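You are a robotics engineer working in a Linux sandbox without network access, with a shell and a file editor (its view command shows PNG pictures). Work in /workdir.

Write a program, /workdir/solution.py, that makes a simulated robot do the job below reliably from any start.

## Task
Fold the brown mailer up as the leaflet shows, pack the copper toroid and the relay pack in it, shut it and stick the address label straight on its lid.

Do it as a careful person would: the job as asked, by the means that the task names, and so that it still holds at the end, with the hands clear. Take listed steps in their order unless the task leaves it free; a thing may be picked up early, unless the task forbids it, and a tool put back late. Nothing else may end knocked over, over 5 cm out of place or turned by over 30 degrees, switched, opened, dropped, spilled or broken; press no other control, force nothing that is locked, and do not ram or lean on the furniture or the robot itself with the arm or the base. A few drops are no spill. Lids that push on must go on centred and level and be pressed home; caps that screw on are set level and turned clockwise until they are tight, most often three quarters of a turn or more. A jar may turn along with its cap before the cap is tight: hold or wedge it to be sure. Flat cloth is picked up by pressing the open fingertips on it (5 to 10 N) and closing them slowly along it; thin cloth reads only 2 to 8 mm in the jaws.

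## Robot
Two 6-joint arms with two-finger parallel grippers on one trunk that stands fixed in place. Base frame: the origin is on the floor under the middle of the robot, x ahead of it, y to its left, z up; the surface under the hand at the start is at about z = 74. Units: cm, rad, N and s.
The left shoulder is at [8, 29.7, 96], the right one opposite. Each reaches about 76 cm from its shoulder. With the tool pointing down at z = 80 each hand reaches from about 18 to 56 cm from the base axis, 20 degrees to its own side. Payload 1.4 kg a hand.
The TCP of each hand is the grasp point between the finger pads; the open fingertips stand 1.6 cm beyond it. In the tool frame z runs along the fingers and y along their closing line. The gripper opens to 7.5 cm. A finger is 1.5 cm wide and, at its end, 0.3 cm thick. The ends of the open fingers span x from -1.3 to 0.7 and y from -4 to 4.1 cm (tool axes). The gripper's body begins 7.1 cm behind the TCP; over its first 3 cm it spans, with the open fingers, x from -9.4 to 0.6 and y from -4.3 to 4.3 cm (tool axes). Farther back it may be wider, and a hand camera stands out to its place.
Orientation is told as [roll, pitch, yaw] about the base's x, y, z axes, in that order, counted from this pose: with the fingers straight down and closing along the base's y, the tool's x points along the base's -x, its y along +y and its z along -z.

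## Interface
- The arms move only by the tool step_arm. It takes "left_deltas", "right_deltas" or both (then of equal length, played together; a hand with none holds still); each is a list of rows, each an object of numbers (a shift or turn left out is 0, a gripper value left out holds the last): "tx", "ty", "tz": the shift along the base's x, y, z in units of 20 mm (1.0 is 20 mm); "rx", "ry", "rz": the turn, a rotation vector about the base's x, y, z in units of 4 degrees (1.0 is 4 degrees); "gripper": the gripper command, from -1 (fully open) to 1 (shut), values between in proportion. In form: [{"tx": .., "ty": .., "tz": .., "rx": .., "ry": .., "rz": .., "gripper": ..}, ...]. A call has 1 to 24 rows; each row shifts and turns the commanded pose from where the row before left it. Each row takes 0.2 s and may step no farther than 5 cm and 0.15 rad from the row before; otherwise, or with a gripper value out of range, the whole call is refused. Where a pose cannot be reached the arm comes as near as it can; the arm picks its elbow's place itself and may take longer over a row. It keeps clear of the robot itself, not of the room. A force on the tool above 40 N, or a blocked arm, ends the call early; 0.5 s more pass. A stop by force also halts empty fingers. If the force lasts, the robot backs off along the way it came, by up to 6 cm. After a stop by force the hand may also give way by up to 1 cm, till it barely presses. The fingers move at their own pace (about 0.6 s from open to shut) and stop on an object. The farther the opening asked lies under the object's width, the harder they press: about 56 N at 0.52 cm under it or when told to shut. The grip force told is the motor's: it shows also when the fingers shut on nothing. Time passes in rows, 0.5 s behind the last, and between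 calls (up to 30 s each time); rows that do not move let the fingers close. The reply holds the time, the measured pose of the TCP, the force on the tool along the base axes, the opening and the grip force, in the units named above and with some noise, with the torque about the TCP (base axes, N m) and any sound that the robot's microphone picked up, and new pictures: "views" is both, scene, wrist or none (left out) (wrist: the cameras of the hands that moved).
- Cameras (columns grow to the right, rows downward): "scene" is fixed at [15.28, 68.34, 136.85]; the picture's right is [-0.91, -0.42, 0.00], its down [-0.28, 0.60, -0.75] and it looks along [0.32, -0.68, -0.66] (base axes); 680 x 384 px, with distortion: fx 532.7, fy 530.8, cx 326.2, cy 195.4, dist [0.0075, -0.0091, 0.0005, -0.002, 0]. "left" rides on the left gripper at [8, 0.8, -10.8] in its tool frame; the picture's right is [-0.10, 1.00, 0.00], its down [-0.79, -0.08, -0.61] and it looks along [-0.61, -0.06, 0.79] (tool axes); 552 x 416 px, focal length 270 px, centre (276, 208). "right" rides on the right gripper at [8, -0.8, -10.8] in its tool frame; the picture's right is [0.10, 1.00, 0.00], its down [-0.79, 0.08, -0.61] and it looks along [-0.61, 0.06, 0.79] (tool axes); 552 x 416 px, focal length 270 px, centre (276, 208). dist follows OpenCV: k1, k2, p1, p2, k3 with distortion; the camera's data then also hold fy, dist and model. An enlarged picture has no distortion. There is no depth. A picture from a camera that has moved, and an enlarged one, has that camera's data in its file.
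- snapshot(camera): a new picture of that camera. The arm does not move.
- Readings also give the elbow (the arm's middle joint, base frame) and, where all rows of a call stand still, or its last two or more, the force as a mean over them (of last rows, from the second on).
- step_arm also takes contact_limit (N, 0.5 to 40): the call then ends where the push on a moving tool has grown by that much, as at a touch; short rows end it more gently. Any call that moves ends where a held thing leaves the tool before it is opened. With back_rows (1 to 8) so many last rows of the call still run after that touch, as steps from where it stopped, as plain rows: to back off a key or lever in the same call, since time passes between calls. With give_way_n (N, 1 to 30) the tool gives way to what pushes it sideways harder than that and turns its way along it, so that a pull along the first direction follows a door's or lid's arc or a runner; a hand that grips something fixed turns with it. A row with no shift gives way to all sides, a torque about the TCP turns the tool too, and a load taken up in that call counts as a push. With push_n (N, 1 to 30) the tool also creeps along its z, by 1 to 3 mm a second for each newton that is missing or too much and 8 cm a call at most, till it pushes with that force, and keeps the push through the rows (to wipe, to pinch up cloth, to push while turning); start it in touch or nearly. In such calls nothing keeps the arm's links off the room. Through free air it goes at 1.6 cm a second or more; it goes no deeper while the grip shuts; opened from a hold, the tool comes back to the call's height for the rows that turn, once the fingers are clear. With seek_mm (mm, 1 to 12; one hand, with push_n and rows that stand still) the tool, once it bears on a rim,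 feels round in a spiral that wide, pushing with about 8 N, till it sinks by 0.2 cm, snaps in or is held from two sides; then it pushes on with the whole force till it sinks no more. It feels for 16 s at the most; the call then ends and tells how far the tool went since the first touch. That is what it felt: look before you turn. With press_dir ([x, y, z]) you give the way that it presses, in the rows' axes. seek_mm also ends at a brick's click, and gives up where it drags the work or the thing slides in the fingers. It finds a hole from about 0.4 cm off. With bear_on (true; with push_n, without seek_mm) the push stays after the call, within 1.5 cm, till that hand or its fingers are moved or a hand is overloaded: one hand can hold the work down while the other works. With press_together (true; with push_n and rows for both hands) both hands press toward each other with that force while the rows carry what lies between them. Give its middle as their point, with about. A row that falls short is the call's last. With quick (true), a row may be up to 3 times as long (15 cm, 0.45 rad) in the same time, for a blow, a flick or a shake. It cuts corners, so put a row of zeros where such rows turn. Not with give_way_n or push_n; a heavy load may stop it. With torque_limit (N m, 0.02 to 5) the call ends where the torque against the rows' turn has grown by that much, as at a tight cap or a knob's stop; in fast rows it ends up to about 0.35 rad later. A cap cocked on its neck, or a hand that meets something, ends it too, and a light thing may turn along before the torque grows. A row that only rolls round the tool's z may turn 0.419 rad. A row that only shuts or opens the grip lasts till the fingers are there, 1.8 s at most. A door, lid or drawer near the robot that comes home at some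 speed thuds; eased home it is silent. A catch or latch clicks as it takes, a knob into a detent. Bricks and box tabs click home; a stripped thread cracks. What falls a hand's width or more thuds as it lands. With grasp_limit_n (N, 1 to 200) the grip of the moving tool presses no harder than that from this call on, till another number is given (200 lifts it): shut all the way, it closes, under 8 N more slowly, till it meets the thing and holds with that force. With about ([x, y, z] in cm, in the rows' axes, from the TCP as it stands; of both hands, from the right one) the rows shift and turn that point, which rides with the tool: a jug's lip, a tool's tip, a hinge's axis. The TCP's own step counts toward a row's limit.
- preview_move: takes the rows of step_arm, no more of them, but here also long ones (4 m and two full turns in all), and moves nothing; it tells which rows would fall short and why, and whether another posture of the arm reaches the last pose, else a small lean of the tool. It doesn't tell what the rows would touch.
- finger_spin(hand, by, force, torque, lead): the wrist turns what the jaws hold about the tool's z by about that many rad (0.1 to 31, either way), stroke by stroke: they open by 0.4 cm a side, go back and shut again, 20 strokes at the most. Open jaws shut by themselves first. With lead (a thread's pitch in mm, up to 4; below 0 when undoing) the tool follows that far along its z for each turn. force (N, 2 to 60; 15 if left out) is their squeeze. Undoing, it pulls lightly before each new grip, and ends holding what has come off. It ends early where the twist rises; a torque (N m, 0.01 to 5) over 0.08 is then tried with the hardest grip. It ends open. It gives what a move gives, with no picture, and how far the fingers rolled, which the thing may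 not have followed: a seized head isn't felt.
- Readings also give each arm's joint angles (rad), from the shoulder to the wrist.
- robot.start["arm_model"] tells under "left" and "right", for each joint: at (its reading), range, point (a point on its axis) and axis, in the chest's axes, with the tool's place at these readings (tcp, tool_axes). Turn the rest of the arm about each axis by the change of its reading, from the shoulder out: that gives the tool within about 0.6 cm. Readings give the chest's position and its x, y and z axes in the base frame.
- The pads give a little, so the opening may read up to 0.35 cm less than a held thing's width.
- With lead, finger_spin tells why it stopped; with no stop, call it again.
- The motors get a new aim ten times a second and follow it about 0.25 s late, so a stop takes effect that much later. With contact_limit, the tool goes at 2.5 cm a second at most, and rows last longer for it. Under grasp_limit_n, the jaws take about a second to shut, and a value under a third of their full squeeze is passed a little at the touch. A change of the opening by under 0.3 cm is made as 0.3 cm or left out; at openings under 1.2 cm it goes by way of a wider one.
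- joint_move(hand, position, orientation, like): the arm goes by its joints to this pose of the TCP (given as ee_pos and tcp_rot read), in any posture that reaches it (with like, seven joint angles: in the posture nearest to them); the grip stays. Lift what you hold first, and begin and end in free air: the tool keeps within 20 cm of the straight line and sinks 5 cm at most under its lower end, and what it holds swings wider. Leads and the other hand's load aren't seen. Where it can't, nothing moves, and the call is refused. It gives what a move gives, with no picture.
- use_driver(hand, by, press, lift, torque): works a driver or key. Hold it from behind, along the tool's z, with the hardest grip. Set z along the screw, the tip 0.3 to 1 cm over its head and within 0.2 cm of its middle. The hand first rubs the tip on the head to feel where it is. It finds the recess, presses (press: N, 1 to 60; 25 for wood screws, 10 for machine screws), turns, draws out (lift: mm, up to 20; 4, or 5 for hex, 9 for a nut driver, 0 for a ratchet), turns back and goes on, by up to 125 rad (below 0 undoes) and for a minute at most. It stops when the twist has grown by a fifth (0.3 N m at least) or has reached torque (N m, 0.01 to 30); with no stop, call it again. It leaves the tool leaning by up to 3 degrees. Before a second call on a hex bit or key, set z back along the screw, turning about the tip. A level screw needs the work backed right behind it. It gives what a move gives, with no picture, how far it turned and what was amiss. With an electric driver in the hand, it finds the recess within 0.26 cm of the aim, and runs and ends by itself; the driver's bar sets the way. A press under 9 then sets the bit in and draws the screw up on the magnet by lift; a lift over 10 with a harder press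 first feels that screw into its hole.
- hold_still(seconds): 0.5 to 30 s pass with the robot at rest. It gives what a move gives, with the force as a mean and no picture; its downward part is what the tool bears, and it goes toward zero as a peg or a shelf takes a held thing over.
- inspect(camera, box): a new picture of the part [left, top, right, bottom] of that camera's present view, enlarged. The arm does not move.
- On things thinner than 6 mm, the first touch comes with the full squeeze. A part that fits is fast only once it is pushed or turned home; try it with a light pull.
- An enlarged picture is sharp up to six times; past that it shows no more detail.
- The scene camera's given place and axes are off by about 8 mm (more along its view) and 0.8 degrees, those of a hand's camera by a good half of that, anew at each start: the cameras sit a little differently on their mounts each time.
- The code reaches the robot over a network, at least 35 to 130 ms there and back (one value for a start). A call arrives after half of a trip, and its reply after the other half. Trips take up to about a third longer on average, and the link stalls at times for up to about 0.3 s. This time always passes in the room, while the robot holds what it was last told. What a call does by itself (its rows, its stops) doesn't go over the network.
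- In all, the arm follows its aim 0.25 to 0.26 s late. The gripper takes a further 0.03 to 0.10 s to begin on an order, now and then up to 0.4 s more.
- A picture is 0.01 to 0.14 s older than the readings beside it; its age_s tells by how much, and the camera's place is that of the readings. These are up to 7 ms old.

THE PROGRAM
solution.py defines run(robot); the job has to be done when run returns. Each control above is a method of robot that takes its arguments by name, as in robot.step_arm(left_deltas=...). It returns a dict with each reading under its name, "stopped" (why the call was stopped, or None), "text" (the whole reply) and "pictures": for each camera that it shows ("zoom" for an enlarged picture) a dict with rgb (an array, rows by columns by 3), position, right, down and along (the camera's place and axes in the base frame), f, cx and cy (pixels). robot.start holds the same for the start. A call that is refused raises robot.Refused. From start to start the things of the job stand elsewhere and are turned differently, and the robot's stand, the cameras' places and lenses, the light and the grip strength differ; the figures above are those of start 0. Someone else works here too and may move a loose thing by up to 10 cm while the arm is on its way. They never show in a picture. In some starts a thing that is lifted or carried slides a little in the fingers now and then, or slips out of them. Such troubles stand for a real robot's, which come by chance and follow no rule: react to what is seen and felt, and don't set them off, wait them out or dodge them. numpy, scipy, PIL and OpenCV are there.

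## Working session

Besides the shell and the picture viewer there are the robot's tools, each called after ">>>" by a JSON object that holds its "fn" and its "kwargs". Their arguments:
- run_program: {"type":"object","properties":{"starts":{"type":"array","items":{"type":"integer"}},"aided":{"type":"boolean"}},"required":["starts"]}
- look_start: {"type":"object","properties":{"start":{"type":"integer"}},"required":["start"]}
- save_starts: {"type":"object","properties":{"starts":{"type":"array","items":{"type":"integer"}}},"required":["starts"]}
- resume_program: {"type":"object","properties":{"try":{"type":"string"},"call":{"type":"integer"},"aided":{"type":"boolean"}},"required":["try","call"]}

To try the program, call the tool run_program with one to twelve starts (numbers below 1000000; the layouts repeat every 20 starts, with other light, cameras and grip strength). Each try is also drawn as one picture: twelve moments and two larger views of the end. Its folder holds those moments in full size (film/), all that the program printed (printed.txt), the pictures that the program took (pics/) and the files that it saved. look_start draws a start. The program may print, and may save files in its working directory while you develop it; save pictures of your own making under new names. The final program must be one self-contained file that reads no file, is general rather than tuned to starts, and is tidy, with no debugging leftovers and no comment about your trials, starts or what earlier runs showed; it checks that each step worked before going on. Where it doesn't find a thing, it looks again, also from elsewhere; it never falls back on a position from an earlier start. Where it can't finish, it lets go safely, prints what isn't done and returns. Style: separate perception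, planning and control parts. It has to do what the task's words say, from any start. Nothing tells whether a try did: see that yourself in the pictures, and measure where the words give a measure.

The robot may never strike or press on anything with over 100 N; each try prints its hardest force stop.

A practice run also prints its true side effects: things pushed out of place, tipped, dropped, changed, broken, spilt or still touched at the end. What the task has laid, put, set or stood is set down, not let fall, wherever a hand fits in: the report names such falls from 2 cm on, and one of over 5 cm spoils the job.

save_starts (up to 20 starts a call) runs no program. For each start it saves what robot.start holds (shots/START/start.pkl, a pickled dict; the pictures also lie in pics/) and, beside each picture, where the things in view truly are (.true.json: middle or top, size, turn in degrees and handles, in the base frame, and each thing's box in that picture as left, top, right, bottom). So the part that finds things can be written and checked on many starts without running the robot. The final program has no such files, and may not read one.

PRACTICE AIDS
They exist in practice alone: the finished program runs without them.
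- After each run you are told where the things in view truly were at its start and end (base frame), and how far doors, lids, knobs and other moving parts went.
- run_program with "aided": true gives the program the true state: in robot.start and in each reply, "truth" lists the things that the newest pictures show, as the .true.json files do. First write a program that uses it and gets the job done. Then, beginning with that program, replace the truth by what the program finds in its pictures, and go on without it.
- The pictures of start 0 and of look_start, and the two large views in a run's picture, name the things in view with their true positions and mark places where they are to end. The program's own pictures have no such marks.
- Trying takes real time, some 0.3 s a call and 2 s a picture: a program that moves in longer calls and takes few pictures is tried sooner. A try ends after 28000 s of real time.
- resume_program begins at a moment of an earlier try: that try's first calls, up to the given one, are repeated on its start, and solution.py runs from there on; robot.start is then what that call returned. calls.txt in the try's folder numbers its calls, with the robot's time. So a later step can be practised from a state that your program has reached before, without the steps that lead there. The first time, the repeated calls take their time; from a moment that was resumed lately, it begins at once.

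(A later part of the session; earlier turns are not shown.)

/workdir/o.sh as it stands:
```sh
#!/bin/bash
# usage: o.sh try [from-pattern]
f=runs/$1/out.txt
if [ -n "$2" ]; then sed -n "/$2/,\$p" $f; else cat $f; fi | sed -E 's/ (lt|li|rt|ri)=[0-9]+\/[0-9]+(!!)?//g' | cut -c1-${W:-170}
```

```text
truly, parts that move: brown mailer right outer wall turns from 90 (shut) to 0 (open) degrees: -0 at the start, -0 to 90.5 on the way, 89.5 at the end; brown mailer right wall top turns from 90 (shut) to 0 (open) degrees: -0 at the start, -0.2 to 93 on the way, 82.9 at the end; brown mailer right back ear turns from 90 (shut) to 0 (open) degrees: 0 at the start, -1.2 to 161.6 on the way, 89.4 at the end; brown mailer right inner wall turns from 90 (shut) to 0 (open) degrees: -0 at the start, -0 to 108.9 on the way, 96.3 at the end; brown mailer right front ear turns from 90 (shut) to 0 (open) degrees: -0 at the start, -0.6 to 153.5 on the way, 89.4 at the end; brown mailer right lid wing turns from 90 (shut) to 0 (open) degrees: 0 at the start, -0.3 to 147.6 on the way, 88.9 at the end; brown mailer back wall turns from 90 (shut) to 0 (open) degrees: -0 at the start, -0.1 to 142.4 on the way, 91.4 at the end; brown mailer left front ear turns from 90 (shut) to 0 (open) degrees: -0 at the start, -1.1 to 155.5 on the way, 89.4 at the end

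start 119: the program ran to its end; ended at 1564 s after 727 calls; force stops 0; side effects: none; picture: runs/142_start119/film.png
truly, at the start (base frame, cm): brown mailer middle [30.3, -0.6, 74.1], turned -69.0 degrees; copper toroid middle [32.9, 25.7, 74.8], turned -103.0 degrees; brown mailer inside top [30.7, -0.5, 74.3], turned -69.0 degrees; relay pack middle [41.0, 26.3, 74.8], turned -147.0 degrees; address label middle [34.3, -40.2, 81.6], turned -53.0 degrees; brown mailer right front ear middle [27.3, -12.9, 74.1], turned to -0.0 degrees (shut 90.0, open 0.0); brown mailer right outer wall middle [34.5, -11.5, 74.1], turned to -0.0 degrees (shut 90.0, open 0.0); brown mailer right wall top middle [35.6, -14.5, 74.1], turned to -0.0 degrees (shut 90.0, open 0.0); brown mailer right inner wall middle [36.6, -17.3, 74.1], turned to -0.0 degrees (shut 90.0, open 0.0); brown mailer right back ear middle [40.8, -7.9, 74.1], turned to 0.0 degrees (shut 90.0, open 0.0); brown mailer front wall middle [23.5, -3.2, 74.1], turned to 0.0 degrees (shut 90.0, open 0.0); brown mailer left wall top middle [25.1, 13.2, 74.1], turned to -0.0 degrees (shut 90.0, open 0.0); brown mailer left inner wall middle [24.0, 16.1, 74.1], turned to -0.0 degrees (shut 90.0, open 0.0); brown mailer left back ear middle [33.4, 11.7, 74.1], turned to 0.0 degrees (shut 90.0, open 0.0); brown mailer left outer wall middle [26.2, 10.3, 74.1], turned to -0.0 degrees (shut 90.0, open 0.0); brown mailer back wall middle [37.2, 2.0, 74.1], turned to -0.0 degrees (shut 90.0, open 0.0)
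truly, at the end (base frame, cm): address label middle [40.3, -13.1, 79.7], turned -78.0 degrees; label feeder middle [38.8, -36.8, 77.7], turned -53.0 degrees; brown mailer right wall top middle [41.6, -20.5, 79.8], turned to 81.1 degrees (shut 90.0, open 0.0); brown mailer right front ear middle [39.0, -21.1, 76.8], turned to 89.4 degrees (shut 90.0, open 0.0); brown mailer right outer wall middle [41.6, -20.8, 77.0], turned to 89.6 degrees (shut 90.0, open 0.0); brown mailer right lid wing middle [41.5, -19.7, 77.5], turned to 88.9 degrees (shut 90.0, open 0.0); brown mailer right inner wall middle [41.5, -20.1, 77.1], turned to 98.0 degrees (shut 90.0, open 0.0); brown mailer lid middle [39.4, -12.2, 79.5], turned to 91.5 degrees (shut 90.0, open 0.0); brown mailer front wall middle [34.9, -13.4, 76.9], turned to 89.1 degrees (shut 90.0, open 0.0); brown mailer tuck flap middle [35.2, -13.3, 76.9], turned to 88.0 degrees (shut 90.0, open 0.0); brown mailer back wall middle [43.7, -11.1, 77.0], turned to 91.4 degrees (shut 90.0, open 0.0); brown mailer left wall top middle [37.2, -4.0, 79.8], turned to 84.1 degrees (shut 90.0, open 0.0); brown mailer left lid wing middle [37.6, -4.7, 77.5], turned to 89.7 degrees (shut 90.0, open 0.0); brown mailer left inner wall middle [37.3, -4.4, 77.1], turned to 95.1 degrees (shut 90.0, open 0.0); brown mailer left outer wall middle [37.1, -3.7, 77.0], turned to 89.5 degrees (shut 90.0, open 0.0); leaflet middle [67.4, 1.1, 87.3], turned -108.0 degrees
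truly, parts that move: brown mailer right front ear turns from 90 (shut) to 0 (open) degrees: -0 at the start, -1.5 to 154.9 on the way, 89.4 at the end; brown mailer right outer wall turns from 90 (shut) to 0 (open) degrees: -0 at the start, -0.1 to 90.5 on the way, 89.6 at the end; brown mailer right wall top turns from 90 (shut) to 0 (open) degrees: -0 at the start, -0.3 to 91.7 on the way, 81.1 at the end; brown mailer right inner wall turns from 90 (shut) to 0 (open) degrees: -0 at the start, -0 to 109.9 on the way, 98 at the end; brown mailer right back ear turns from 90 (shut) to 0 (open) degrees: 0 at the start, -11.3 to 160.6 on the way, 89.4 at the end; brown mailer front wall turns from 90 (shut) to 0 (open) degrees: 0 at the start, 0 to 135.1 on the way, 89.1 at the end; brown mailer left wall top turns from 90 (shut) to 0 (open) degrees: -0 at the start, -0 to 98.6 on the way, 84.1 at the end; brown mailer left inner wall turns from 90 (shut) to 0 (open) degrees: -0 at the start, -0 to 109.1 on the way, 95.1 at the end
```

```bash
cd /workdir && python3 su.py 142 && ./o.sh 142_start115 "TASK label" | cut -c1-220 | head -80
```

```text
== 102 t1613 real1939 cpu152 | calibr@20 | cleari@42 | cleari@58 | front@62 mv mv mv <<the fingers did not catch the edge>> | front@134 | front@155 11 | front@176 22 | front@196 74 | back@209 mv | back@264 | rbe@285 mv -6 90 | lbe@323 90 | lfe@350 88 | rfe@371 88 | back@389 | rroll@405 | rroll@440 | relay@474 | conten@502 | copper@508 | conten@536 | rg@542 85 | lg@565 90 | tuck@588 58/63 | lid@613 91 | label@661 mv | smooth@717 | None@740 <<The mailer is folded, packed, shut and labelled.>>
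== 103 t1348 real1682 cpu97 | calibr@16 | cleari@42 | cleari@65 | front@69 mv 13 | front@103 23 | front@124 79 | back@137 | back@181 mv | rbe@217 92 | lbe@243 84 | lfe@269 89 | rfe@288 87 | back@307 | rroll@326 | rroll@361 | relay@397 | conten@430 | copper@436 | conten@463 | rg@469 89 | lg@492 92 | tuck@518 58 | lid@544 91 | label@592 | smooth@627 | None@650 <<The mailer is folded, packed, shut and labelled.>>
== 107 t1532 real1790 cpu117 | calibr@18 | cleari@42 | cleari@60 | cleari@79 | front@83 mv mv | front@139 | front@155 14 | front@174 23 | front@194 69 | front@207 mv 69 75 | back@234 | back@273 mv | rbe@307 89 | lbe@334 86 | lfe@359 88 | rfe@376 88 | back@393 | rroll@413 | rroll@448 | relay@480 | conten@502 | copper@508 | conten@532 | rg@538 mv 88 | lg@575 90 | tuck@598 60 | lid@621 90 | label@673 | smooth@713 | None@736 <<The mailer is folded, packed, shut and labelled.>>
== 109 t1556 real1864 cpu132 | calibr@18 | cleari@46 <<the fingers missed the relay pack>> | cleari@62 | cleari@95 | cleari@115 | front@119 mv 13 | front@154 22 | front@172 79 | back@185 mv | back@239 mv | rbe@273 90 | lbe@301 89 | lfe@326 87 | rfe@344 88 | back@362 | rroll@381 | rroll@414 | relay@447 | conten@471 | copper@477 <<the copper toroid slipped from the fingers>> | conten@500 | copper@506 | conten@538 | rg@544 mv 87 | lg@580 89 | tuck@602 59 | lid@624 <<a move fell short>> | lid@638 mv 91 | label@693 | smooth@729 | None@752 <<The mailer is folded, packed, shut and labelled.>>
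== 111 t1499 real2599 cpu172 | calibr@21 | cleari@49 | cleari@69 | front@73 mv <<a move fell short>> | front@104 mv 4 | front@138 <<a move fell short>> 4 | front@157 16 | front@176 79 | back@189 | back@230 mv | rbe@261 90 | lbe@285 86 | lfe@309 88 | rfe@327 86 | back@343 | rroll@362 | rroll@396 | relay@428 | conten@454 | copper@460 | conten@485 | rg@491 mv 88 | lg@529 90 | tuck@553 mv 57 | lid@593 91 | label@635 mv mv mv mv | smooth@724 <<The mailer is folded, packed, shut and labelled.>>
== 112 t1538 real1861 cpu169 | calibr@19 | cleari@45 | cleari@68 | cleari@90 | front@94 mv | front@128 14 | front@147 23 | front@167 79 | back@180 | back@221 mv | rbe@259 91 | lbe@283 89 | lfe@302 88 | rfe@323 88 | back@344 | rroll@364 | rroll@397 | relay@435 | conten@461 | copper@467 | conten@495 | rg@501 88 | lg@527 90 | tuck@552 57 | lid@576 91 | label@624 mv | smooth@676 | None@699 <<The mailer is folded, packed, shut and labelled.>>
== 113 t1469 real1733 cpu103 | calibr@18 | cleari@44 | cleari@65 | cleari@85 | front@89 mv 13 | front@123 23 | front@139 67 | front@152 80 | back@164 | back@210 | rbe@230 89 | lbe@255 89 | lfe@277 87 | rfe@296 88 | back@315 | rroll@334 | rroll@366 | relay@401 | conten@423 | copper@429 <<the fingers missed the copper toroid>> | conten@449 | copper@455 | conten@492 | rg@498 mv 89 | lg@538 90 | tuck@565 56 | lid@590 91 | label@629 | smooth@668 | None@691 <<The mailer is folded, packed, shut and labelled.>>
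== 114 t1296 real1607 cpu92 | calibr@16 | cleari@42 | cleari@59 | front@63 13 | front@83 22 | front@103 79 | back@116 | back@155 | rbe@176 92 | lbe@200 90 | lfe@222 87 | rfe@242 88 | back@260 | rroll@277 | rroll@310 mv | relay@354 | conten@382 | copper@388 | conten@416 | rg@422 87 | lg@448 89 | tuck@475 58 | lid@499 91 | label@539 | smooth@580 | None@603 <<The mailer is folded, packed, shut and labelled.>>
== 115 t1632 real2003 cpu212 | calibr@16 | cleari@42 | cleari@63 | cleari@84 | front@88 | front@104 3 | front@120 4 | front@137 16 | front@158 80 | back@171 mv | back@227 mv | rbe@263 91 | lbe@289 85 | lfe@310 89 | rfe@330 89 | back@349 | rroll@368 | rroll@401 | relay@434 | conten@460 | copper@466 | conten@493 | rg@499 88 | lg@522 89 | tuck@546 56 | lid@572 91 | label@621 mv mv mv <<the mailer is not where it was>> | label@686 <<the mailer is not where it was>> | label@698 <<the mailer is not where it was>> | label@710 <<the mailer is not where it was>> | label@722 <<the mailer is not where it was>> | label@734 <<label: it did not work out in several tries>>
== 116 t1538 real1854 cpu140 | calibr@16 | cleari@44 | cleari@62 | cleari@86 | front@90 mv 13 | front@121 22 | front@141 70 | front@154 80 | back@166 mv | back@221 | rbe@244 90 | lbe@267 90 | lfe@292 88 | rfe@313 88 | back@332 | rroll@351 mv | rroll@398 | relay@432 | conten@460 | copper@466 | conten@489 | rg@495 87 | lg@520 90 | tuck@545 58 | lid@570 91 | label@617 mv <<a move fell short>> | smooth@661 <<the label is not on the lid>> | label@671 <<a move fell short>> | label@685 <<a move fell short>> | label@699 <<a move fell short>> | label@713 <<a move fell short>> | label@727 <<label: it did not work out in several tries>>
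== 117 t1375 real1661 cpu139 | calibr@18 | cleari@46 | cleari@72 | front@76 mv 14 | front@109 23 | front@127 79 | back@140 | back@184 | rbe@207 90 | lbe@229 87 | lfe@253 88 | rfe@271 87 | back@290 | rroll@308 | rroll@340 mv | relay@384 | conten@405 | copper@411 | conten@436 | rg@442 88 | lg@467 90 | tuck@490 60 | lid@516 91 | label@565 mv | smooth@620 | None@643 <<The mailer is folded, packed, shut and labelled.>>
== 119 t1559 real1848 cpu156 | calibr@19 | cleari@47 | cleari@68 | cleari@87 | front@91 mv <<the fingers did not catch the edge>> | front@124 <<the fingers did not catch the edge>> | front@140 4 | front@155 17 | front@172 62 | front@185 79 | back@197 mv | back@251 mv | rbe@287 90 | lbe@312 90 | lfe@337 87 | rfe@356 88 | back@375 | rroll@395 | rroll@428 | relay@461 | conten@486 | copper@492 | conten@514 | rg@520 mv 87 | lg@557 89 | tuck@581 60 | lid@607 91 | label@650 mv | smooth@703 | None@726 <<The mailer is folded, packed, shut and labelled.>>
TASK label call 621 t 1338 real 1595 cpu 100
  label right [ 55.54 -34.29  81.6  -56.59] [54.0, -36.1, 81.6] -58.0 0
  move [ 37.2   2.  -95.4] -> [ 37.5   0.  -76. ]
  look[627] box [ 37.2   1.9 -95.5] err [0.4 1.3 1.5] lid=91/94
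     slid[629] l tip [-4.  -0.9  5.5] w 0.00 f [9.2, -0.3, 6.0] lags [-0.9 -0.6  1.  -0.2] right [-9.  -0.8  8.2] 
     slid[630] l tip [-3.2 -3.5  5.5] w 0.00 f [0.7, 0.0, 2.0] lags [ 1.7 -0.  -0.8 -0.2] right [-3.9  0.1  5.1] 
     slid[631] l tip [-3.5 -2.6  5.4] w 0.00 f [-5.8, -0.7, 2.3] lags [ 0.8 -0.3 -0.5 -0.1] right [ 1.1 -2.1  7.9] 
  obs[637] box [ 38.8   0.4 -87.2] err [0.4 1.4 1.8] lid=91/94 lg=89/90 rg=88/90
  move [ 38.8   0.4 -87.2] -> [ 37.5   0.  -76. ]
  look[640] box [ 38.8   0.4 -87.2] err [0.4 1.4 1.8] lid=91/94
     slid[642] l tip [-5.7 -2.   5.5] w 0.00 f [8.3, -1.0, 5.6] lags [-0.7 -0.2  0.2  0. ] right [5.6 4.4 6.8] 
     slid[643] l tip [-5.6 -3.4  5.6] w 0.00 f [5.1, -1.7, 3.5] lags [0.7 0.  0.1 0. ] right [-0.8  0.9  4.3] 
     slid[644] l tip [-6.1 -2.5  5.5] w 0.00 f [-5.1, 2.1, 2.6] lags [-0.2 -0.5 -0.3 -0.1] right [1.1 2.2 1.8] 
  obs[649] box [ 38.4   0.2 -81.5] err [0.4 1.4 1.5] lid=91/93 lg=89/90 rg=88/90
  move [ 38.4   0.2 -81.5] -> [ 37.5  -3.  -76. ]
  look[652] box [ 38.4   0.2 -81.5] err [0.4 1.4 1.5]
     slid[654] l tip [-3.3 -2.3  5.5] w 0.00 f [-5.3, 7.1, 7.1] lags [ 0.1 -0.3 -0.1 -0.3] right [5.1 5.4 4.7] 
  obs[659] box [ 37.7  -2.6 -75.9] err [0.5 1.3 1.1] lid=91/93 lg=89/90 rg=88/90
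  label right [ 55.26 -34.85  81.74 -56.59] [54.0, -36.1, 81.6] -58.0 0
     pinched[670] r tip [35.9  7.4  8.2] w 0.02 f [2.1, -0.1, -4.5]  lg=89 lid=91 front=89 tuck=88
     twisted[672] r tip [36.3  7.7  8.1] w 0.02 f [0.1, 1.2, -4.6]  
     tested[673] r tip [36.4  7.5  9.7] w 0.02 f [1.5, -1.5, 4.4]  
  look[677] box [ 37.7  -2.6 -75.9] err [0.5 1.3 1.1] tuck=88/81!!
label: the mailer is not where it was
     trouble: lid=91 tuck=88 front=89 back=91 rg=88 lg=89 ['stick_label', 'hover', '<lambda>', '_', 'look']
  obs[686] box [ 37.7  -2.6 -75.9] err [0.5 1.3 1.1] lid=91/94 lg=89/90 rg=88/90
TASK label call 686 t 1512 real 1851 cpu 187
  look[689] box [ 37.7  -2.6 -75.9] err [0.5 1.3 1.1] lid=91/94 tuck=88/81!!
label: the mailer is not where it was
     trouble: lid=91 tuck=88 front=89 back=91 rg=88 lg=89 ['stick_label', 'hover', '<lambda>', '_', 'look']
  obs[698] box [ 37.7  -2.5 -75.9] err [0.5 1.4 1.1] lid=91/94 lg=89/90 rg=88/90
TASK label call 698 t 1542 real 1888 cpu 193
  look[701] box [ 37.7  -2.5 -75.9] err [0.5 1.4 1.1] lid=91/94 tuck=88/80!!
label: the mailer is not where it was
     trouble: lid=91 tuck=88 front=89 back=91 rg=88 lg=89 ['stick_label', 'hover', '<lambda>', '_', 'look']
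  obs[710] box [ 37.7  -2.6 -75.9] err [0.5 1.3 1.1] lid=91/94 lg=89/90 rg=88/90
TASK label call 710 t 1573 real 1930 cpu 200
  look[713] box [ 37.7  -2.6 -75.9] err [0.5 1.3 1.1] lid=91/94 tuck=88/81!!
label: the mailer is not where it was
     trouble: lid=91 tuck=88 front=89 back=91 rg=88 lg=89 ['stick_label', 'hover', '<lambda>', '_', 'look']
  obs[722] box [ 37.7  -2.5 -75.9] err [0.5 1.4 1.1] lid=91/93 lg=89/90 rg=88/90
TASK label call 722 t 1602 real 1966 cpu 206
  look[725] box [ 37.7  -2.5 -75.9] err [0.5 1.4 1.1] tuck=88/81!!
label: the mailer is not where it was
     trouble: lid=91 tuck=88 front=89 back=91 rg=88 lg=89 ['stick_label', 'hover', '<lambda>', '_', 'look']
  obs[734] box [ 37.7  -2.5 -75.9] err [0.5 1.4 1.1] lid=91/93 lg=89/90 rg=88/90
TASK label call 734 t 1632 real 2003 cpu 212
Not done: label: it did not work out in several tries
     trouble: lg=89 rg=88 lid=91 ['work']
```

```bash
cd /workdir && ./o.sh 142_start116 "TASK label" | cut -c1-220 | head -80; wc -l src/*
```

```text
TASK label call 617 t 1334 real 1613 cpu 113
  label right [ 27.37 -44.96  81.6  -68.  ] [26.5, -45.5, 81.6] -69.0 0
  move [ 39.5   1.1 -96.5] -> [ 37.5 -21.  -92. ]
  look[624] box [ 39.5   1.1 -96.5] err [0.3 0.5 0.5] lid=91/94
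     slid[626] l tip [15.4  0.4  5.6] w 0.00 f [-6.0, 10.5, 7.8] lags [ 0.2 -0.5 -0.1 -0.6] right [6.1 3.9 6.7] 
  obs[631] box [ 37.6 -20.3 -91.2] err [0.6 0.6 0.8] lid=91/95 lg=89/90 rg=88/90
  label right [ 27.33 -44.9   81.6  -68.  ] [26.5, -45.5, 81.6] -69.0 0
     pinched[636] r tip [27.4 -9.8  7.9] w 0.00 f [2.1, 4.0, -0.2]  lg=89 rg=88
     twisted[638] r tip [27.3 -9.9  8.1] w 0.00 f [0.2, -4.6, -0.6]  
     tested[639] r tip [27.1 -9.9  9.3] w 0.00 f [0.0, 6.2, -0.2]  
  look[642] box [ 37.6 -20.3 -91.2] err [0.6 0.6 0.8] lid=91/95 tuck=88/81!!
  label left [ 38.5  -21.06  83.13 -85.18] [37.9, -22.4, 83.1] -88.0 49
     hovering[645] r tip [ 3.8 -0.  10.1] w 0.00 f [2.1, -3.1, 1.6] turn 9.5 
  label left [ 38.93 -21.08  83.14 -89.08] [38.2, -22.2, 83.1] -94.0 50
     hovering[649] r tip [ 3.5  0.2 10.4] w 0.00 f [-5.3, -1.1, -0.6] turn 2.9 
  label left [ 38.94 -21.61  82.87 -90.94] [38.2, -22.9, 82.8] -97.0 50
     hovering[651] r tip [ 4.   0.1 10.2] w 0.00 f [-3.0, -3.9, -0.9] turn 1.2 
   [652] right hand out of reach, approached as far as the arm can: row 1 (row 1: the arm would meet the other arm; sho
label: a move fell short
     trouble: lid=91 rg=88 tuck=88 front=89 back=91 lg=89 ['stick_label', 'lay', 'go', 'play', 'play_rows', '<lambda>', '_', 'send']
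  obs[661] box [ 37.6 -20.3 -91.2] err [0.6 0.6 0.8] lid=90/94 lg=89/90 rg=88/90
TASK smoothing call 661 t 1420 real 1718 cpu 129
  look[663] box [ 37.5 -20.3 -91.2] err [0.5 0.6 0.8] lid=90/94 tuck=89/81!!
  label left None [33.7, -31.5, 90.7] 16.0 93
smoothing: the label is not on the lid
     trouble: lid=90 lg=89 rg=88 tuck=89 front=89 ['smooth_label']
  obs[671] box [ 37.6 -20.3 -91.2] err [0.6 0.6 0.8] lid=90/94 lg=89/90 rg=88/90
TASK label call 671 t 1430 real 1733 cpu 131
  look[674] box [ 37.6 -20.3 -91.2] err [0.6 0.6 0.8] lid=90/94 tuck=89/81!!
   [675] right hand out of reach, approached as far as the arm can: row 2 (row 2: the arm would meet the other arm; sho
label: a move fell short
     trouble: lid=90 rg=88 tuck=89 front=89 back=91 lg=89 ['stick_label', 'hover', 'go', 'play', 'play_rows', '<lambda>', '_', 'send']
  obs[685] box [ 37.5 -20.3 -91.3] err [0.5 0.6 0.7] lid=90/94 lg=89/90 rg=88/90
TASK label call 685 t 1457 real 1764 cpu 133
  look[688] box [ 37.5 -20.3 -91.3] err [0.5 0.6 0.7] lid=90/94 tuck=89/81!!
   [689] right hand out of reach, approached as far as the arm can: row 2 (row 2: the arm would meet the other arm; sho
label: a move fell short
     trouble: lid=90 rg=88 tuck=89 front=89 back=91 lg=89 ['stick_label', 'hover', 'go', 'play', 'play_rows', '<lambda>', '_', 'send']
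  obs[699] box [ 37.5 -20.3 -91.2] err [0.5 0.6 0.8] lid=90/94 lg=89/90 rg=88/90
TASK label call 699 t 1484 real 1794 cpu 136
  look[702] box [ 37.5 -20.3 -91.2] err [0.5 0.6 0.8] lid=90/94 tuck=89/81!!
   [703] right hand out of reach, approached as far as the arm can: row 2 (row 2: the arm would meet the other arm; sho
label: a move fell short
     trouble: lid=90 rg=88 tuck=89 front=89 back=91 lg=89 ['stick_label', 'hover', 'go', 'play', 'play_rows', '<lambda>', '_', 'send']
  obs[713] box [ 37.6 -20.3 -91.2] err [0.6 0.6 0.8] lid=90/94 lg=89/90 rg=88/90
TASK label call 713 t 1510 real 1823 cpu 138
  look[716] box [ 37.6 -20.3 -91.2] err [0.6 0.6 0.8] lid=90/94 tuck=89/80!!
   [717] right hand out of reach, approached as far as the arm can: row 2 (row 2: the arm would meet the other arm; sho
label: a move fell short
     trouble: lid=90 rg=88 tuck=89 front=89 back=91 lg=89 ['stick_label', 'hover', 'go', 'play', 'play_rows', '<lambda>', '_', 'send']
  obs[727] box [ 37.6 -20.3 -91.2] err [0.6 0.6 0.8] lid=90/94 lg=89/90 rg=88/90
TASK label call 727 t 1538 real 1854 cpu 140
Not done: label: it did not work out in several tries
     trouble: lg=89 rg=88 lid=90 ['work']
   182 src/00_head.py
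    98 src/10_mailer.py
   210 src/20_belief.py
   228 src/21_survey.py
   221 src/22_tracking.py
   144 src/30_reach.py
   118 src/32_routes.py
   210 src/35_strokes.py
   382 src/36_pushes.py
   196 src/37_places.py
   262 src/38_things.py
   266 src/40_control.py
   203 src/45_watching.py
   361 src/50_folding.py
   183 src/55_things.py
   266 src/60_job.py
  3530 total
```

```bash
cd /workdir && cat src/60_job.py src/55_things.py
```

```text
# ---------------------------------------------------------------- the job


class Job:
    """Decides from the state of things what is to be done next."""

    MOST_TRIES = 6

    def __init__(self, robot):
        self.rig = Rig(robot)
        self.belief, self.room = self.rig.belief, self.rig.room
        self.watcher = Watcher(self.rig)
        self.bench = Bench(self.rig, self.watcher)
        self.handling = Handling(self.bench)
        self.tries, self.done, self.parked, self.layout = collections.Counter(), set(), set(), None
        self.moving = []  # the hinges that the present task may move
        self.misses, self.front_was = 0, -90.0  # tries that have not raised the front wall, and its angle before the last
        self.unchecked = False  # whether an item has been handled since the last look into the mailer
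        self.laying = None  # the plan for laying the label, once it has been taken

    def angle(self, name):
        return deg(self.belief.angles[name])

    @property
    def handy(self):
        """Whether the front wall can be gripped."""
        return self.angle("front") > 55 and self.angle("lid") < 66

    def short(self, name, wanted, enough):
        """Whether a panel needs more folding; after some tries a smaller angle will do."""
        return self.angle(name) < (wanted if self.tries[name] < 3 else enough)

    def next_task(self):
        """The next task's name, what does it, and the hinges that it may move; None when all is done."""
        open_sides = [side for side in ("right", "left") if side + " outer" not in self.watcher.locked]
        if "calibration" not in self.done:
            return "calibration", self.calibrate, []
        if "clearing" not in self.done:
            return "clearing", self.clear_the_way, []
        if len(open_sides) == 2 and self.angle("back") < 9 and self.angle("front") < (70 if self.tries["folding over"] < 3 else 55):
            return "front", self.fold_front, ["front"]
        if len(open_sides) == 2 and ("back" not in self.done or self.angle("back") < 50):
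            return "back", self.fold_back, ["back", "lid"]
        for side, end in [(side, "back") for side in open_sides] + [(side, "front") for side in open_sides[::-1]]:
            name = f"{side} {end} ear"
            if self.short(name, 82, 77):
                return name, functools.partial(self.fold_ear, side, end), [end, name]
        if open_sides and self.angle("back") < (81 if self.tries["uprighting"] < 2 else 0):
            return "uprighting", self.upright_back, ["back"]
        if open_sides:
            return "rolling", functools.partial(self.roll, open_sides), ["back"]
        if self.unchecked:
            return "contents", self.check_contents, []
        for item in ITEMS:
            if item.name not in self.done:
                return item.name, functools.partial(self.pack, item), []
        if self.angle("lid") < 22:
            for side in ("right", "left"):
                if self.short(side + " wing", 82, 79):
                    return side + " wing", functools.partial(self.fold_wing, side), ["lid", side + " wing"]
            if self.short("tuck", 50, 42):
                return "tuck", self.fold_tuck, ["lid", "tuck", *WINGS]
        if self.angle("lid") < 66:
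            return "lid", self.shut, ["lid", "tuck"]
        if self.short("lid", 86, 78):
            return "lid", self.press_lid, ["lid"]
        if "label" not in self.done:
            return "label", self.stick_label, ["lid"]
        if "smoothing" not in self.done:
            return "smoothing", self.smooth_label, ["lid"]
        return None

    def work(self):
        """Carries out one task after the other, and looks after each what it has achieved."""
        while (task := self.next_task()) is not None:
            name, action, self.moving = task
            self.tries[name] += 1
            if self.tries[name] > self.MOST_TRIES + {"front": 20, "back": 4, "clearing": 6}.get(name, 0):
                raise Trouble(f"{name}: it did not work out in several tries")
            try:
                action()
                self.bench.release(*HANDS)
                self.room.caution = 0.0
            except Trouble as trouble:
                print(f"{name}: {trouble}")
                self.bench.back_off()
            self.review(self.moving)

    def review(self, hinges):
        """Measures the mailer anew; tries again if that fails."""
        for _ in range(2):
            try:
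                return self.watcher.observe(hinges)
            except Trouble as trouble:
                print(f"looking: {trouble}")
                self.bench.back_off()
        return self.watcher.observe(hinges)

    def prepare(self, planner):
        """A planner's plan for the mailer where it lies; first moves it if there is none, or if it lies awkwardly."""
        goal, before, home, reached = None, None, self.layout.home, []
        near = lambda a, b: gap(a, b)[0] < 0.9 and gap(a, b)[1] < rad(3)
        suits = lambda frame: not any(near(frame, other) for other in reached) and planner(frame) is not None
        for moves in range(10):
            box = self.belief.box
            plan, cost = planner(box), awkwardness(box, home)
            if plan is not None and (cost < 4 or moves > 4 or not self.handy):
                return plan
            if goal is not None and (near(box, goal) or near(box, before)):
                reached.append(goal)
            if goal is None or not suits(goal):
                goal = best_frame(self.room, home, self.belief.angles, suits, urgent=plan is None)
            if plan is not None and (goal is None or cost < awkwardness(goal, home) + 4):
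                return planner(box)
            if goal is None:
                break
            before = box
            self.move(goal)
        raise Trouble("there is no room for the hands")

    def stroke(self, ways):
        """The first of some ways to work on a panel that there is room for, once the mailer lies well."""
        return self.prepare(lambda frame: fitting(self.room, frame, ways(self.belief.angles), self.belief.angles))

    def move(self, goal):
        angles = self.belief.angles
        path = plan_slide(self.room, self.belief.box, goal, angles)
        carry = Carry(self.room, path, angles) if self.handy else None
        if carry is not None and len(carry.path) > 1:
            self.bench.carry(carry)
        else:
            self.bench.slide(Slide(self.room, path, angles))
        self.review(["front"] if self.angle("front") > 5 else [])

    def calibrate(self):
        self.watcher.calibrate()
        self.done.add("calibration")

    def clear_the_way(self):
        """Chooses where the mailer is to be folded, and moves an item that is in the way or hard to reach from there."""
        for item in set(ITEMS) - set(self.watcher.places):
            self.watcher.search_item(item)
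        self.layout = self.layout or Layout(self.room, self.belief.box)
        for item, place in self.watcher.places.items():
            if item.name not in self.parked and not self.layout.suits(self.room, item, place) and self.park(item):
                return
        self.done.add("clearing")

    def park(self, item):
        """Moves an item to a better spot; tells whether there was a way."""
        card = standing_card(self.belief.box, [self.belief.angles])
        place = self.watcher.places[item]
        parking = functools.partial(plan_parking, self.room, item, layout=self.layout, card=card)
        dragging = functools.partial(plan_drag, self.room, item, card=card)
        if parking(place) is not None:
            self.handling.transfer(item, parking, False)
            self.parked.add(item.name)
        elif dragging(place) is not None:
            self.handling.drag(item, dragging)
        else:
            return False
        return True

    def fold_front(self):
        self.misses += self.angle("front") < self.front_was + 4
        self.front_was = self.angle("front")
        hands = HANDS if (self.belief.box[1, 3] > -2) == (self.misses // 3 % 2 == 0) else HANDS[::-1]
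        fold, *pinch = self.stroke(functools.partial(front_wall_raisings, hands)).chosen
        if pinch:
            return self.bench.pinch(*pinch, self.misses)
        self.tries["folding over"] += 1
        self.bench.fold_over(fold)

    def fold_back(self):
        if self.belief.angles["back"] < TIPPING:
            self.bench.tilt_base(self.stroke(base_tilts))
        elif self.angle("back") < 58:
            self.bench.push(self.stroke(functools.partial(back_wall_pushes, end=132)))
        else:
            self.bench.push(self.stroke(wall_creases), 20)
            self.done.add("back")

    def fold_ear(self, side, end):
        if end == "back":
            self.bench.push(self.stroke(functools.partial(back_ear_pushes, side)), 2)
        else:
            self.bench.swing(self.stroke(functools.partial(front_ear_swings, side)), 2)

    def upright_back(self):
        self.bench.push(self.stroke(back_wall_uprightings), 10)

    def roll(self, sides):
        plan = self.stroke(functools.partial(rolls, sides))
        self.moving += family(plan.hand + " outer")
        self.bench.roll(plan)

    def pack(self, item):
        planner = lambda place, box: plan_packing(self.room, item, place, box, self.belief.angles)
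        if item not in self.watcher.places:
            self.watcher.search_item(item)
        place = self.watcher.places[item]
        if planner(place, self.belief.box) is None and not self.layout.can_pack(self.room, item, place) and self.park(item):
            return
        self.prepare(lambda box: planner(self.watcher.places[item], box))
        self.unchecked = True
        self.handling.transfer(item, lambda place: planner(place, self.belief.box), True)
        self.watcher.forget_item(item)

    def check_contents(self):
        inside = self.watcher.contents()
        for item in inside:
            self.watcher.forget_item(item)
        self.done = self.done - {item.name for item in ITEMS} | {item.name for item in inside}
        self.unchecked, self.tries["contents"] = False, 0

    def fold_wing(self, side):
        self.bench.swing(self.stroke(functools.partial(wing_swings, side)), 25)

    def fold_tuck(self):
        self.bench.swing(self.stroke(tuck_swings), 25)

    def shut(self):
        plan, hinges = self.stroke(shuttings), self.moving
        self.moving = hinges + ["back", *WINGS]
        self.bench.shut(plan)
        self.moving = hinges

    def press_lid(self):
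        self.bench.press_lid(*self.prepare(lambda box: lid_press(self.room, box, (0, -2), 13)))

    def stick_label(self):
        if self.laying is None:
            self.watcher.find_label_again()
            failures = self.tries["label"] - 1
            takers = list(itertools.islice((peel for peel in peels(failures > 0) if peel.can_take(self.room, self.watcher.label)), 4))
            takers = takers[failures // 2:] + takers[:failures // 2]
            peel = self.prepare(lambda box: next((peel for peel in takers if fitting(self.room, box, layings(peel), self.belief.angles)), None))
            self.handling.peel(peel)
            self.laying = fitting(self.room, self.belief.box, layings(peel), self.belief.angles)
        if not self.handling.hover(self.laying):
            self.laying = None
            raise Trouble("the fingers did not get the label")
        self.done.add("label")
        self.handling.lay(self.laying)

    def smooth_label(self):
        label = self.watcher.label_on_lid()
        if label is None:
            self.done.remove("label")
            raise Trouble("the label is not on the lid")
        self.handling.smooth(label)
        self.done.add("smoothing")


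def run(robot):
    job = Job(robot)
    try:
        job.watcher.find_mounts()
        job.watcher.survey()
        job.work()
        print("The mailer is folded, packed, shut and labelled.")
    except Trouble as trouble:
        print(f"Not done: {trouble}")
        job.bench.back_off()
    with contextlib.suppress(Trouble):
        job.rig.travel(**{hand: rest_pose(hand) for hand in HANDS})
# ---------------------------------------------------------------- control: the items and the label


class Handling:
    """Moves the items, and brings the label from its feeder to the lid."""

    ITEM_GRIP = 20  # N

    def __init__(self, bench):
        self.bench, self.rig, self.watcher = bench, bench.rig, bench.watcher
        self.belief, self.room, self.arms = bench.belief, bench.room, bench.arms

    def reach_item(self, item, planner):
        """Brings a hand over an item, wherever it is by then; returns the plan for moving it."""
        for _ in range(4):
            planned = self.watcher.places[item]
            plan = planner(planned)
            if plan is None:
                raise Trouble(f"no room to move the {item.name}")
            self.rig.travel({plan.hand: plan.opening}, **{plan.hand: plan.approach, OTHER[plan.hand]: rest_pose(OTHER[plan.hand])})
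            self.rig.settle(plan.hand, within=0.25, tries=2)
            if not self.watcher.sight_item(item, plan.hand):
                self.watcher.search_item(item)
                continue
            frame = min((self.watcher.places[item] @ level(0, 0, turn, 0) for turn in (0, math.pi)), key=lambda f: gap(f, planned)[1])
            if gap(frame, planned)[0] < 1.5 and gap(frame, planned)[1] < rad(12):
                plan.aim(frame)
                if self.room.body_leeway(plan.hand, self.room.commanded(plan.hand, [Step(plan.taking, plan.opening)])).min() > 0.4:
                    return plan
        raise Trouble(f"the {item.name} did not stay where it was seen")

    def drag(self, item, planner):
        """Draws an item over the table as a planner tells."""
        plan = self.reach_item(item, planner)
        self.rig.go(speed=1.2, **{plan.hand: raised(plan.taking, 1.5)})
        self.rig.settle(plan.hand, within=0.25, tries=2)
        self.rig.play({plan.hand: plan.stroke})
        self.watcher.note_item(item, plan.result)
        self.rig.go(**{plan.hand: pose(plan.shift) @ plan.approach})
        self.watcher.sight_item(item, plan.hand)

    def holds(self, plan):
        return self.arms[plan.hand].opening > min(plan.width, 4.2) - 1.2

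    def transfer(self, item, planner, into_box):
        """Picks an item up and sets it down as a planner tells."""
        plan = self.reach_item(item, planner)
        hand = plan.hand
        self.rig.go(speed=1.6, **{hand: plan.taking @ pose(-2.8 * Z)})
        self.rig.settle(hand, within=0.25, tries=2)
        self.rig.go(speed=0.8, **{hand: raised(plan.taking, 0.1)})
        if (self.arms[hand].tool - plan.taking)[2, 3] > 1.1:
            raise Trouble(f"a finger came down on the {item.name}")
        self.rig.settle(hand, within=0.15, tries=3)
        self.rig.grip(hand, 0, self.ITEM_GRIP)
        plan.taken(self.arms[hand].tool)
        self.bench.note("taken", hand)
        try:
            if abs(self.arms[hand].opening - plan.width) > 0.8:
                raise Trouble(f"the fingers missed the {item.name}")
            self.carry(plan, [raised(plan.taking, 1)] + plan.way)
            if into_box:
                self.aim_at_box(plan)
            self.carry(plan, [plan.above(plan.height)] * 2)
            self.rig.settle(hand, within=0.15, tries=2)
            self.carry(plan, [plan.above(z) for z in np.r_[np.arange(plan.height - 1.2, 1.5, -1.2), 1.2, 0.9]])
            self.rig.settle(hand, within=0.2, tries=2)
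            self.carry(plan, [plan.above(z) for z in (0.5, 0.2, -0.1)])
        except Trouble:
            self.put_down(plan)
            self.watcher.forget_item(item)
            raise
        self.bench.note("set down", hand)
        self.let_item_go(plan, plan.above(0))
        self.watcher.note_item(item, plan.result)

    def aim_at_box(self, plan):
        """From over the mailer, corrects where the item is to go; takes it back the way it came if the mailer is gone."""
        box = self.belief.box
        try:
            self.watcher.look(plan.hand)
        except Trouble:
            self.carry(plan, plan.way[::-1])
            raise
        plan.target = self.belief.box @ inv(box) @ plan.target

    def carry(self, plan, tools):
        self.rig.play({plan.hand: [Step(tool) for tool in tools]})
        if not self.holds(plan):
            raise Trouble(f"the {plan.item.name} slipped from the fingers")

    def put_down(self, plan):
        """Ends a transfer early: lowers what the hand still holds until it rests, and lets go."""
        tool = self.arms[plan.hand].goal
        if self.holds(plan):
            lowest = raised(tool, plan.taking[2, 3] - tool[2, 3])
            with contextlib.suppress(Trouble):
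                self.rig.play({plan.hand: self.rig.line(tool, lowest, 1)}, contact_limit=12)
        self.let_item_go(plan, self.arms[plan.hand].goal)

    def let_item_go(self, plan, tool):
        self.rig.grip(plan.hand, min(plan.width + plan.PLAY, OPEN))
        self.rig.withdraw({plan.hand: [Step(tool @ pose(-Z * back)) for back in np.r_[0.4, np.arange(1, plan.height + 2, 1.5)]]})

    def peel(self, plan):
        """Takes the label off its feeder."""
        hand = plan.hand
        self.rig.travel({hand: plan.opening}, **{hand: self.watcher.label @ plan.viewing})
        self.rig.settle(hand, within=0.2, tries=2)
        self.belief.hand_moved(hand)
        label = self.watcher.sight_label(hand, self.watcher.label, "range")
        if label is None or gap(label, self.watcher.label)[0] > 4:
            raise Trouble("the label is not where it was")
        self.rig.go(speed=1.2, **{hand: label @ plan.approach})
        self.rig.settle(hand, within=0.15, tries=3)
        try:
            self.rig.go(speed=0.6, **{hand: label @ plan.astride})
            self.rig.settle(hand, within=0.22, tries=2)
            self.bench.play(label, **{hand: [Step(plan.closing(plan.pitch / 2), max(1.5, plan.opening / 2))] * 3 + [Step(plan.grip, 0)] * 5})
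            self.bench.note("pinched", hand, label=label)
            pinched_at = self.bench.tip(hand, label)[2]
            if not any(self.height_after_twist(plan, label, twist) > pinched_at + 0.75 for twist in plan.twists):
                raise Trouble("the label did not come off its backing")
        except Trouble:
            self.bench.play(label, **{hand: [Step(plan.astride @ pose(-back * Z), plan.opening) for back in (0, 0, 0, 0.5, 1, 2, 3.5, 5)]})
            raise
        self.bench.play(label, **{hand: [Step(tool) for tool in plan.lifting]})

    def height_after_twist(self, plan, label, twist):
        """Twists the pinched label and tries to lift it; returns the height that the fingertips get to."""
        hand, lifted = plan.hand, raised(plan.grip, plan.TEST_LIFT)
        self.bench.play(label, **{hand: [Step(plan.twisted(twist * share)) for share in (0, 0.25, 0.5, 0.7, 0.85, 1, 1)]})
        self.bench.note("twisted", hand, label=label)
        self.bench.play(label, **{hand: [Step(blend(plan.twisted(twist), lifted, share)) for share in (0.25, 0.5, 0.75, 1)]})
        self.bench.note("tested", hand, label=label)
        return self.bench.tip(hand, label)[2]

    def hover(self, plan):
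        """Holds the label over the lid and turns it straight; returns whether the other hand's camera shows it there."""
        hand, holder = plan.hand, OTHER[plan.hand]
        self.rig.travel({hand: 0}, **{hand: self.belief.box @ LABEL_PLACE @ raised(plan.hovering, 4), holder: self.watcher.over_lid(holder)})
        self.watcher.look(holder)
        for _ in range(3):
            self.rig.go(speed=1, **{hand: self.belief.box @ LABEL_PLACE @ plan.hovering})
            self.rig.settle(hand, within=0.2, tries=2)
            held = self.arms[hand].tool @ inv(plan.flat)
            seen = self.watcher.sight_label(holder, held, "pitch", least=0.35)
            if seen is None:
                return False
            turn = yaw_of(inv(held) @ seen)
            self.bench.note("hovering", hand, turn=deg(turn))
            plan.held_as(turn_about(apply(plan.flat, FINGERTIP), -turn * Z) @ plan.flat)
            if abs(turn) < rad(1.5):
                break
        return True

    def lay(self, plan):
        """Lays the label that a hand holds on the lid, and draws that hand out while the other presses it on."""
        hand, holder, frame = plan.hand, OTHER[plan.hand], self.belief.box @ LABEL_PLACE
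        self.rig.go(speed=0.5, **{hand: frame @ raised(plan.hovering, -0.4)})
        self.rig.settle(hand)
        self.bench.play(frame, **{hand: [Step(raised(plan.lowering[0], z)) for z in (0.7, 0.35)] + [Step(tool) for tool in plan.lowering]})
        self.bench.note("laid", hand)
        for _ in range(3):
            with contextlib.suppress(Trouble):
                plan.fits(self.room, self.belief.box, self.belief.angles, 0)
                self.rig.travel({holder: 0}, **{holder: self.belief.box @ plan.hold.approach})
                self.rig.settle(holder, within=0.2, tries=2)
                self.bench.take_down(holder, plan.hold)
                break
        self.bench.play(frame, **{hand: [Step(plan.lowering[-1], 0.5)] + [Step(plan.leaving[0], 1.0)] * 3 + [Step(tool, 1.0) for tool in plan.leaving]})
        self.bench.note("left", hand)
        self.bench.release(holder)
        self.belief.nudged(0.4, 2)

    def smooth(self, label):
        """Presses the label on at its corners and sides."""
        box = self.belief.box
        for hand, side in SIDES.items():
            spots = [apply(inv(box) @ label, vec(side * u, v, 0))[:2] for u, v in ((0.9, -1.9), (3.2, -1.9), (3.2, 1.8), (0.9, 0.6))]
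            for presser, hold in filter(None, [lid_press(self.room, box, spot, 9, (hand, OTHER[hand])) for spot in spots]):
                self.rig.travel({presser: 0}, **{presser: box @ hold.approach, OTHER[presser]: rest_pose(OTHER[presser])})
                self.bench.play(box, **{presser: hold.taking() + hold.leaving()})
```

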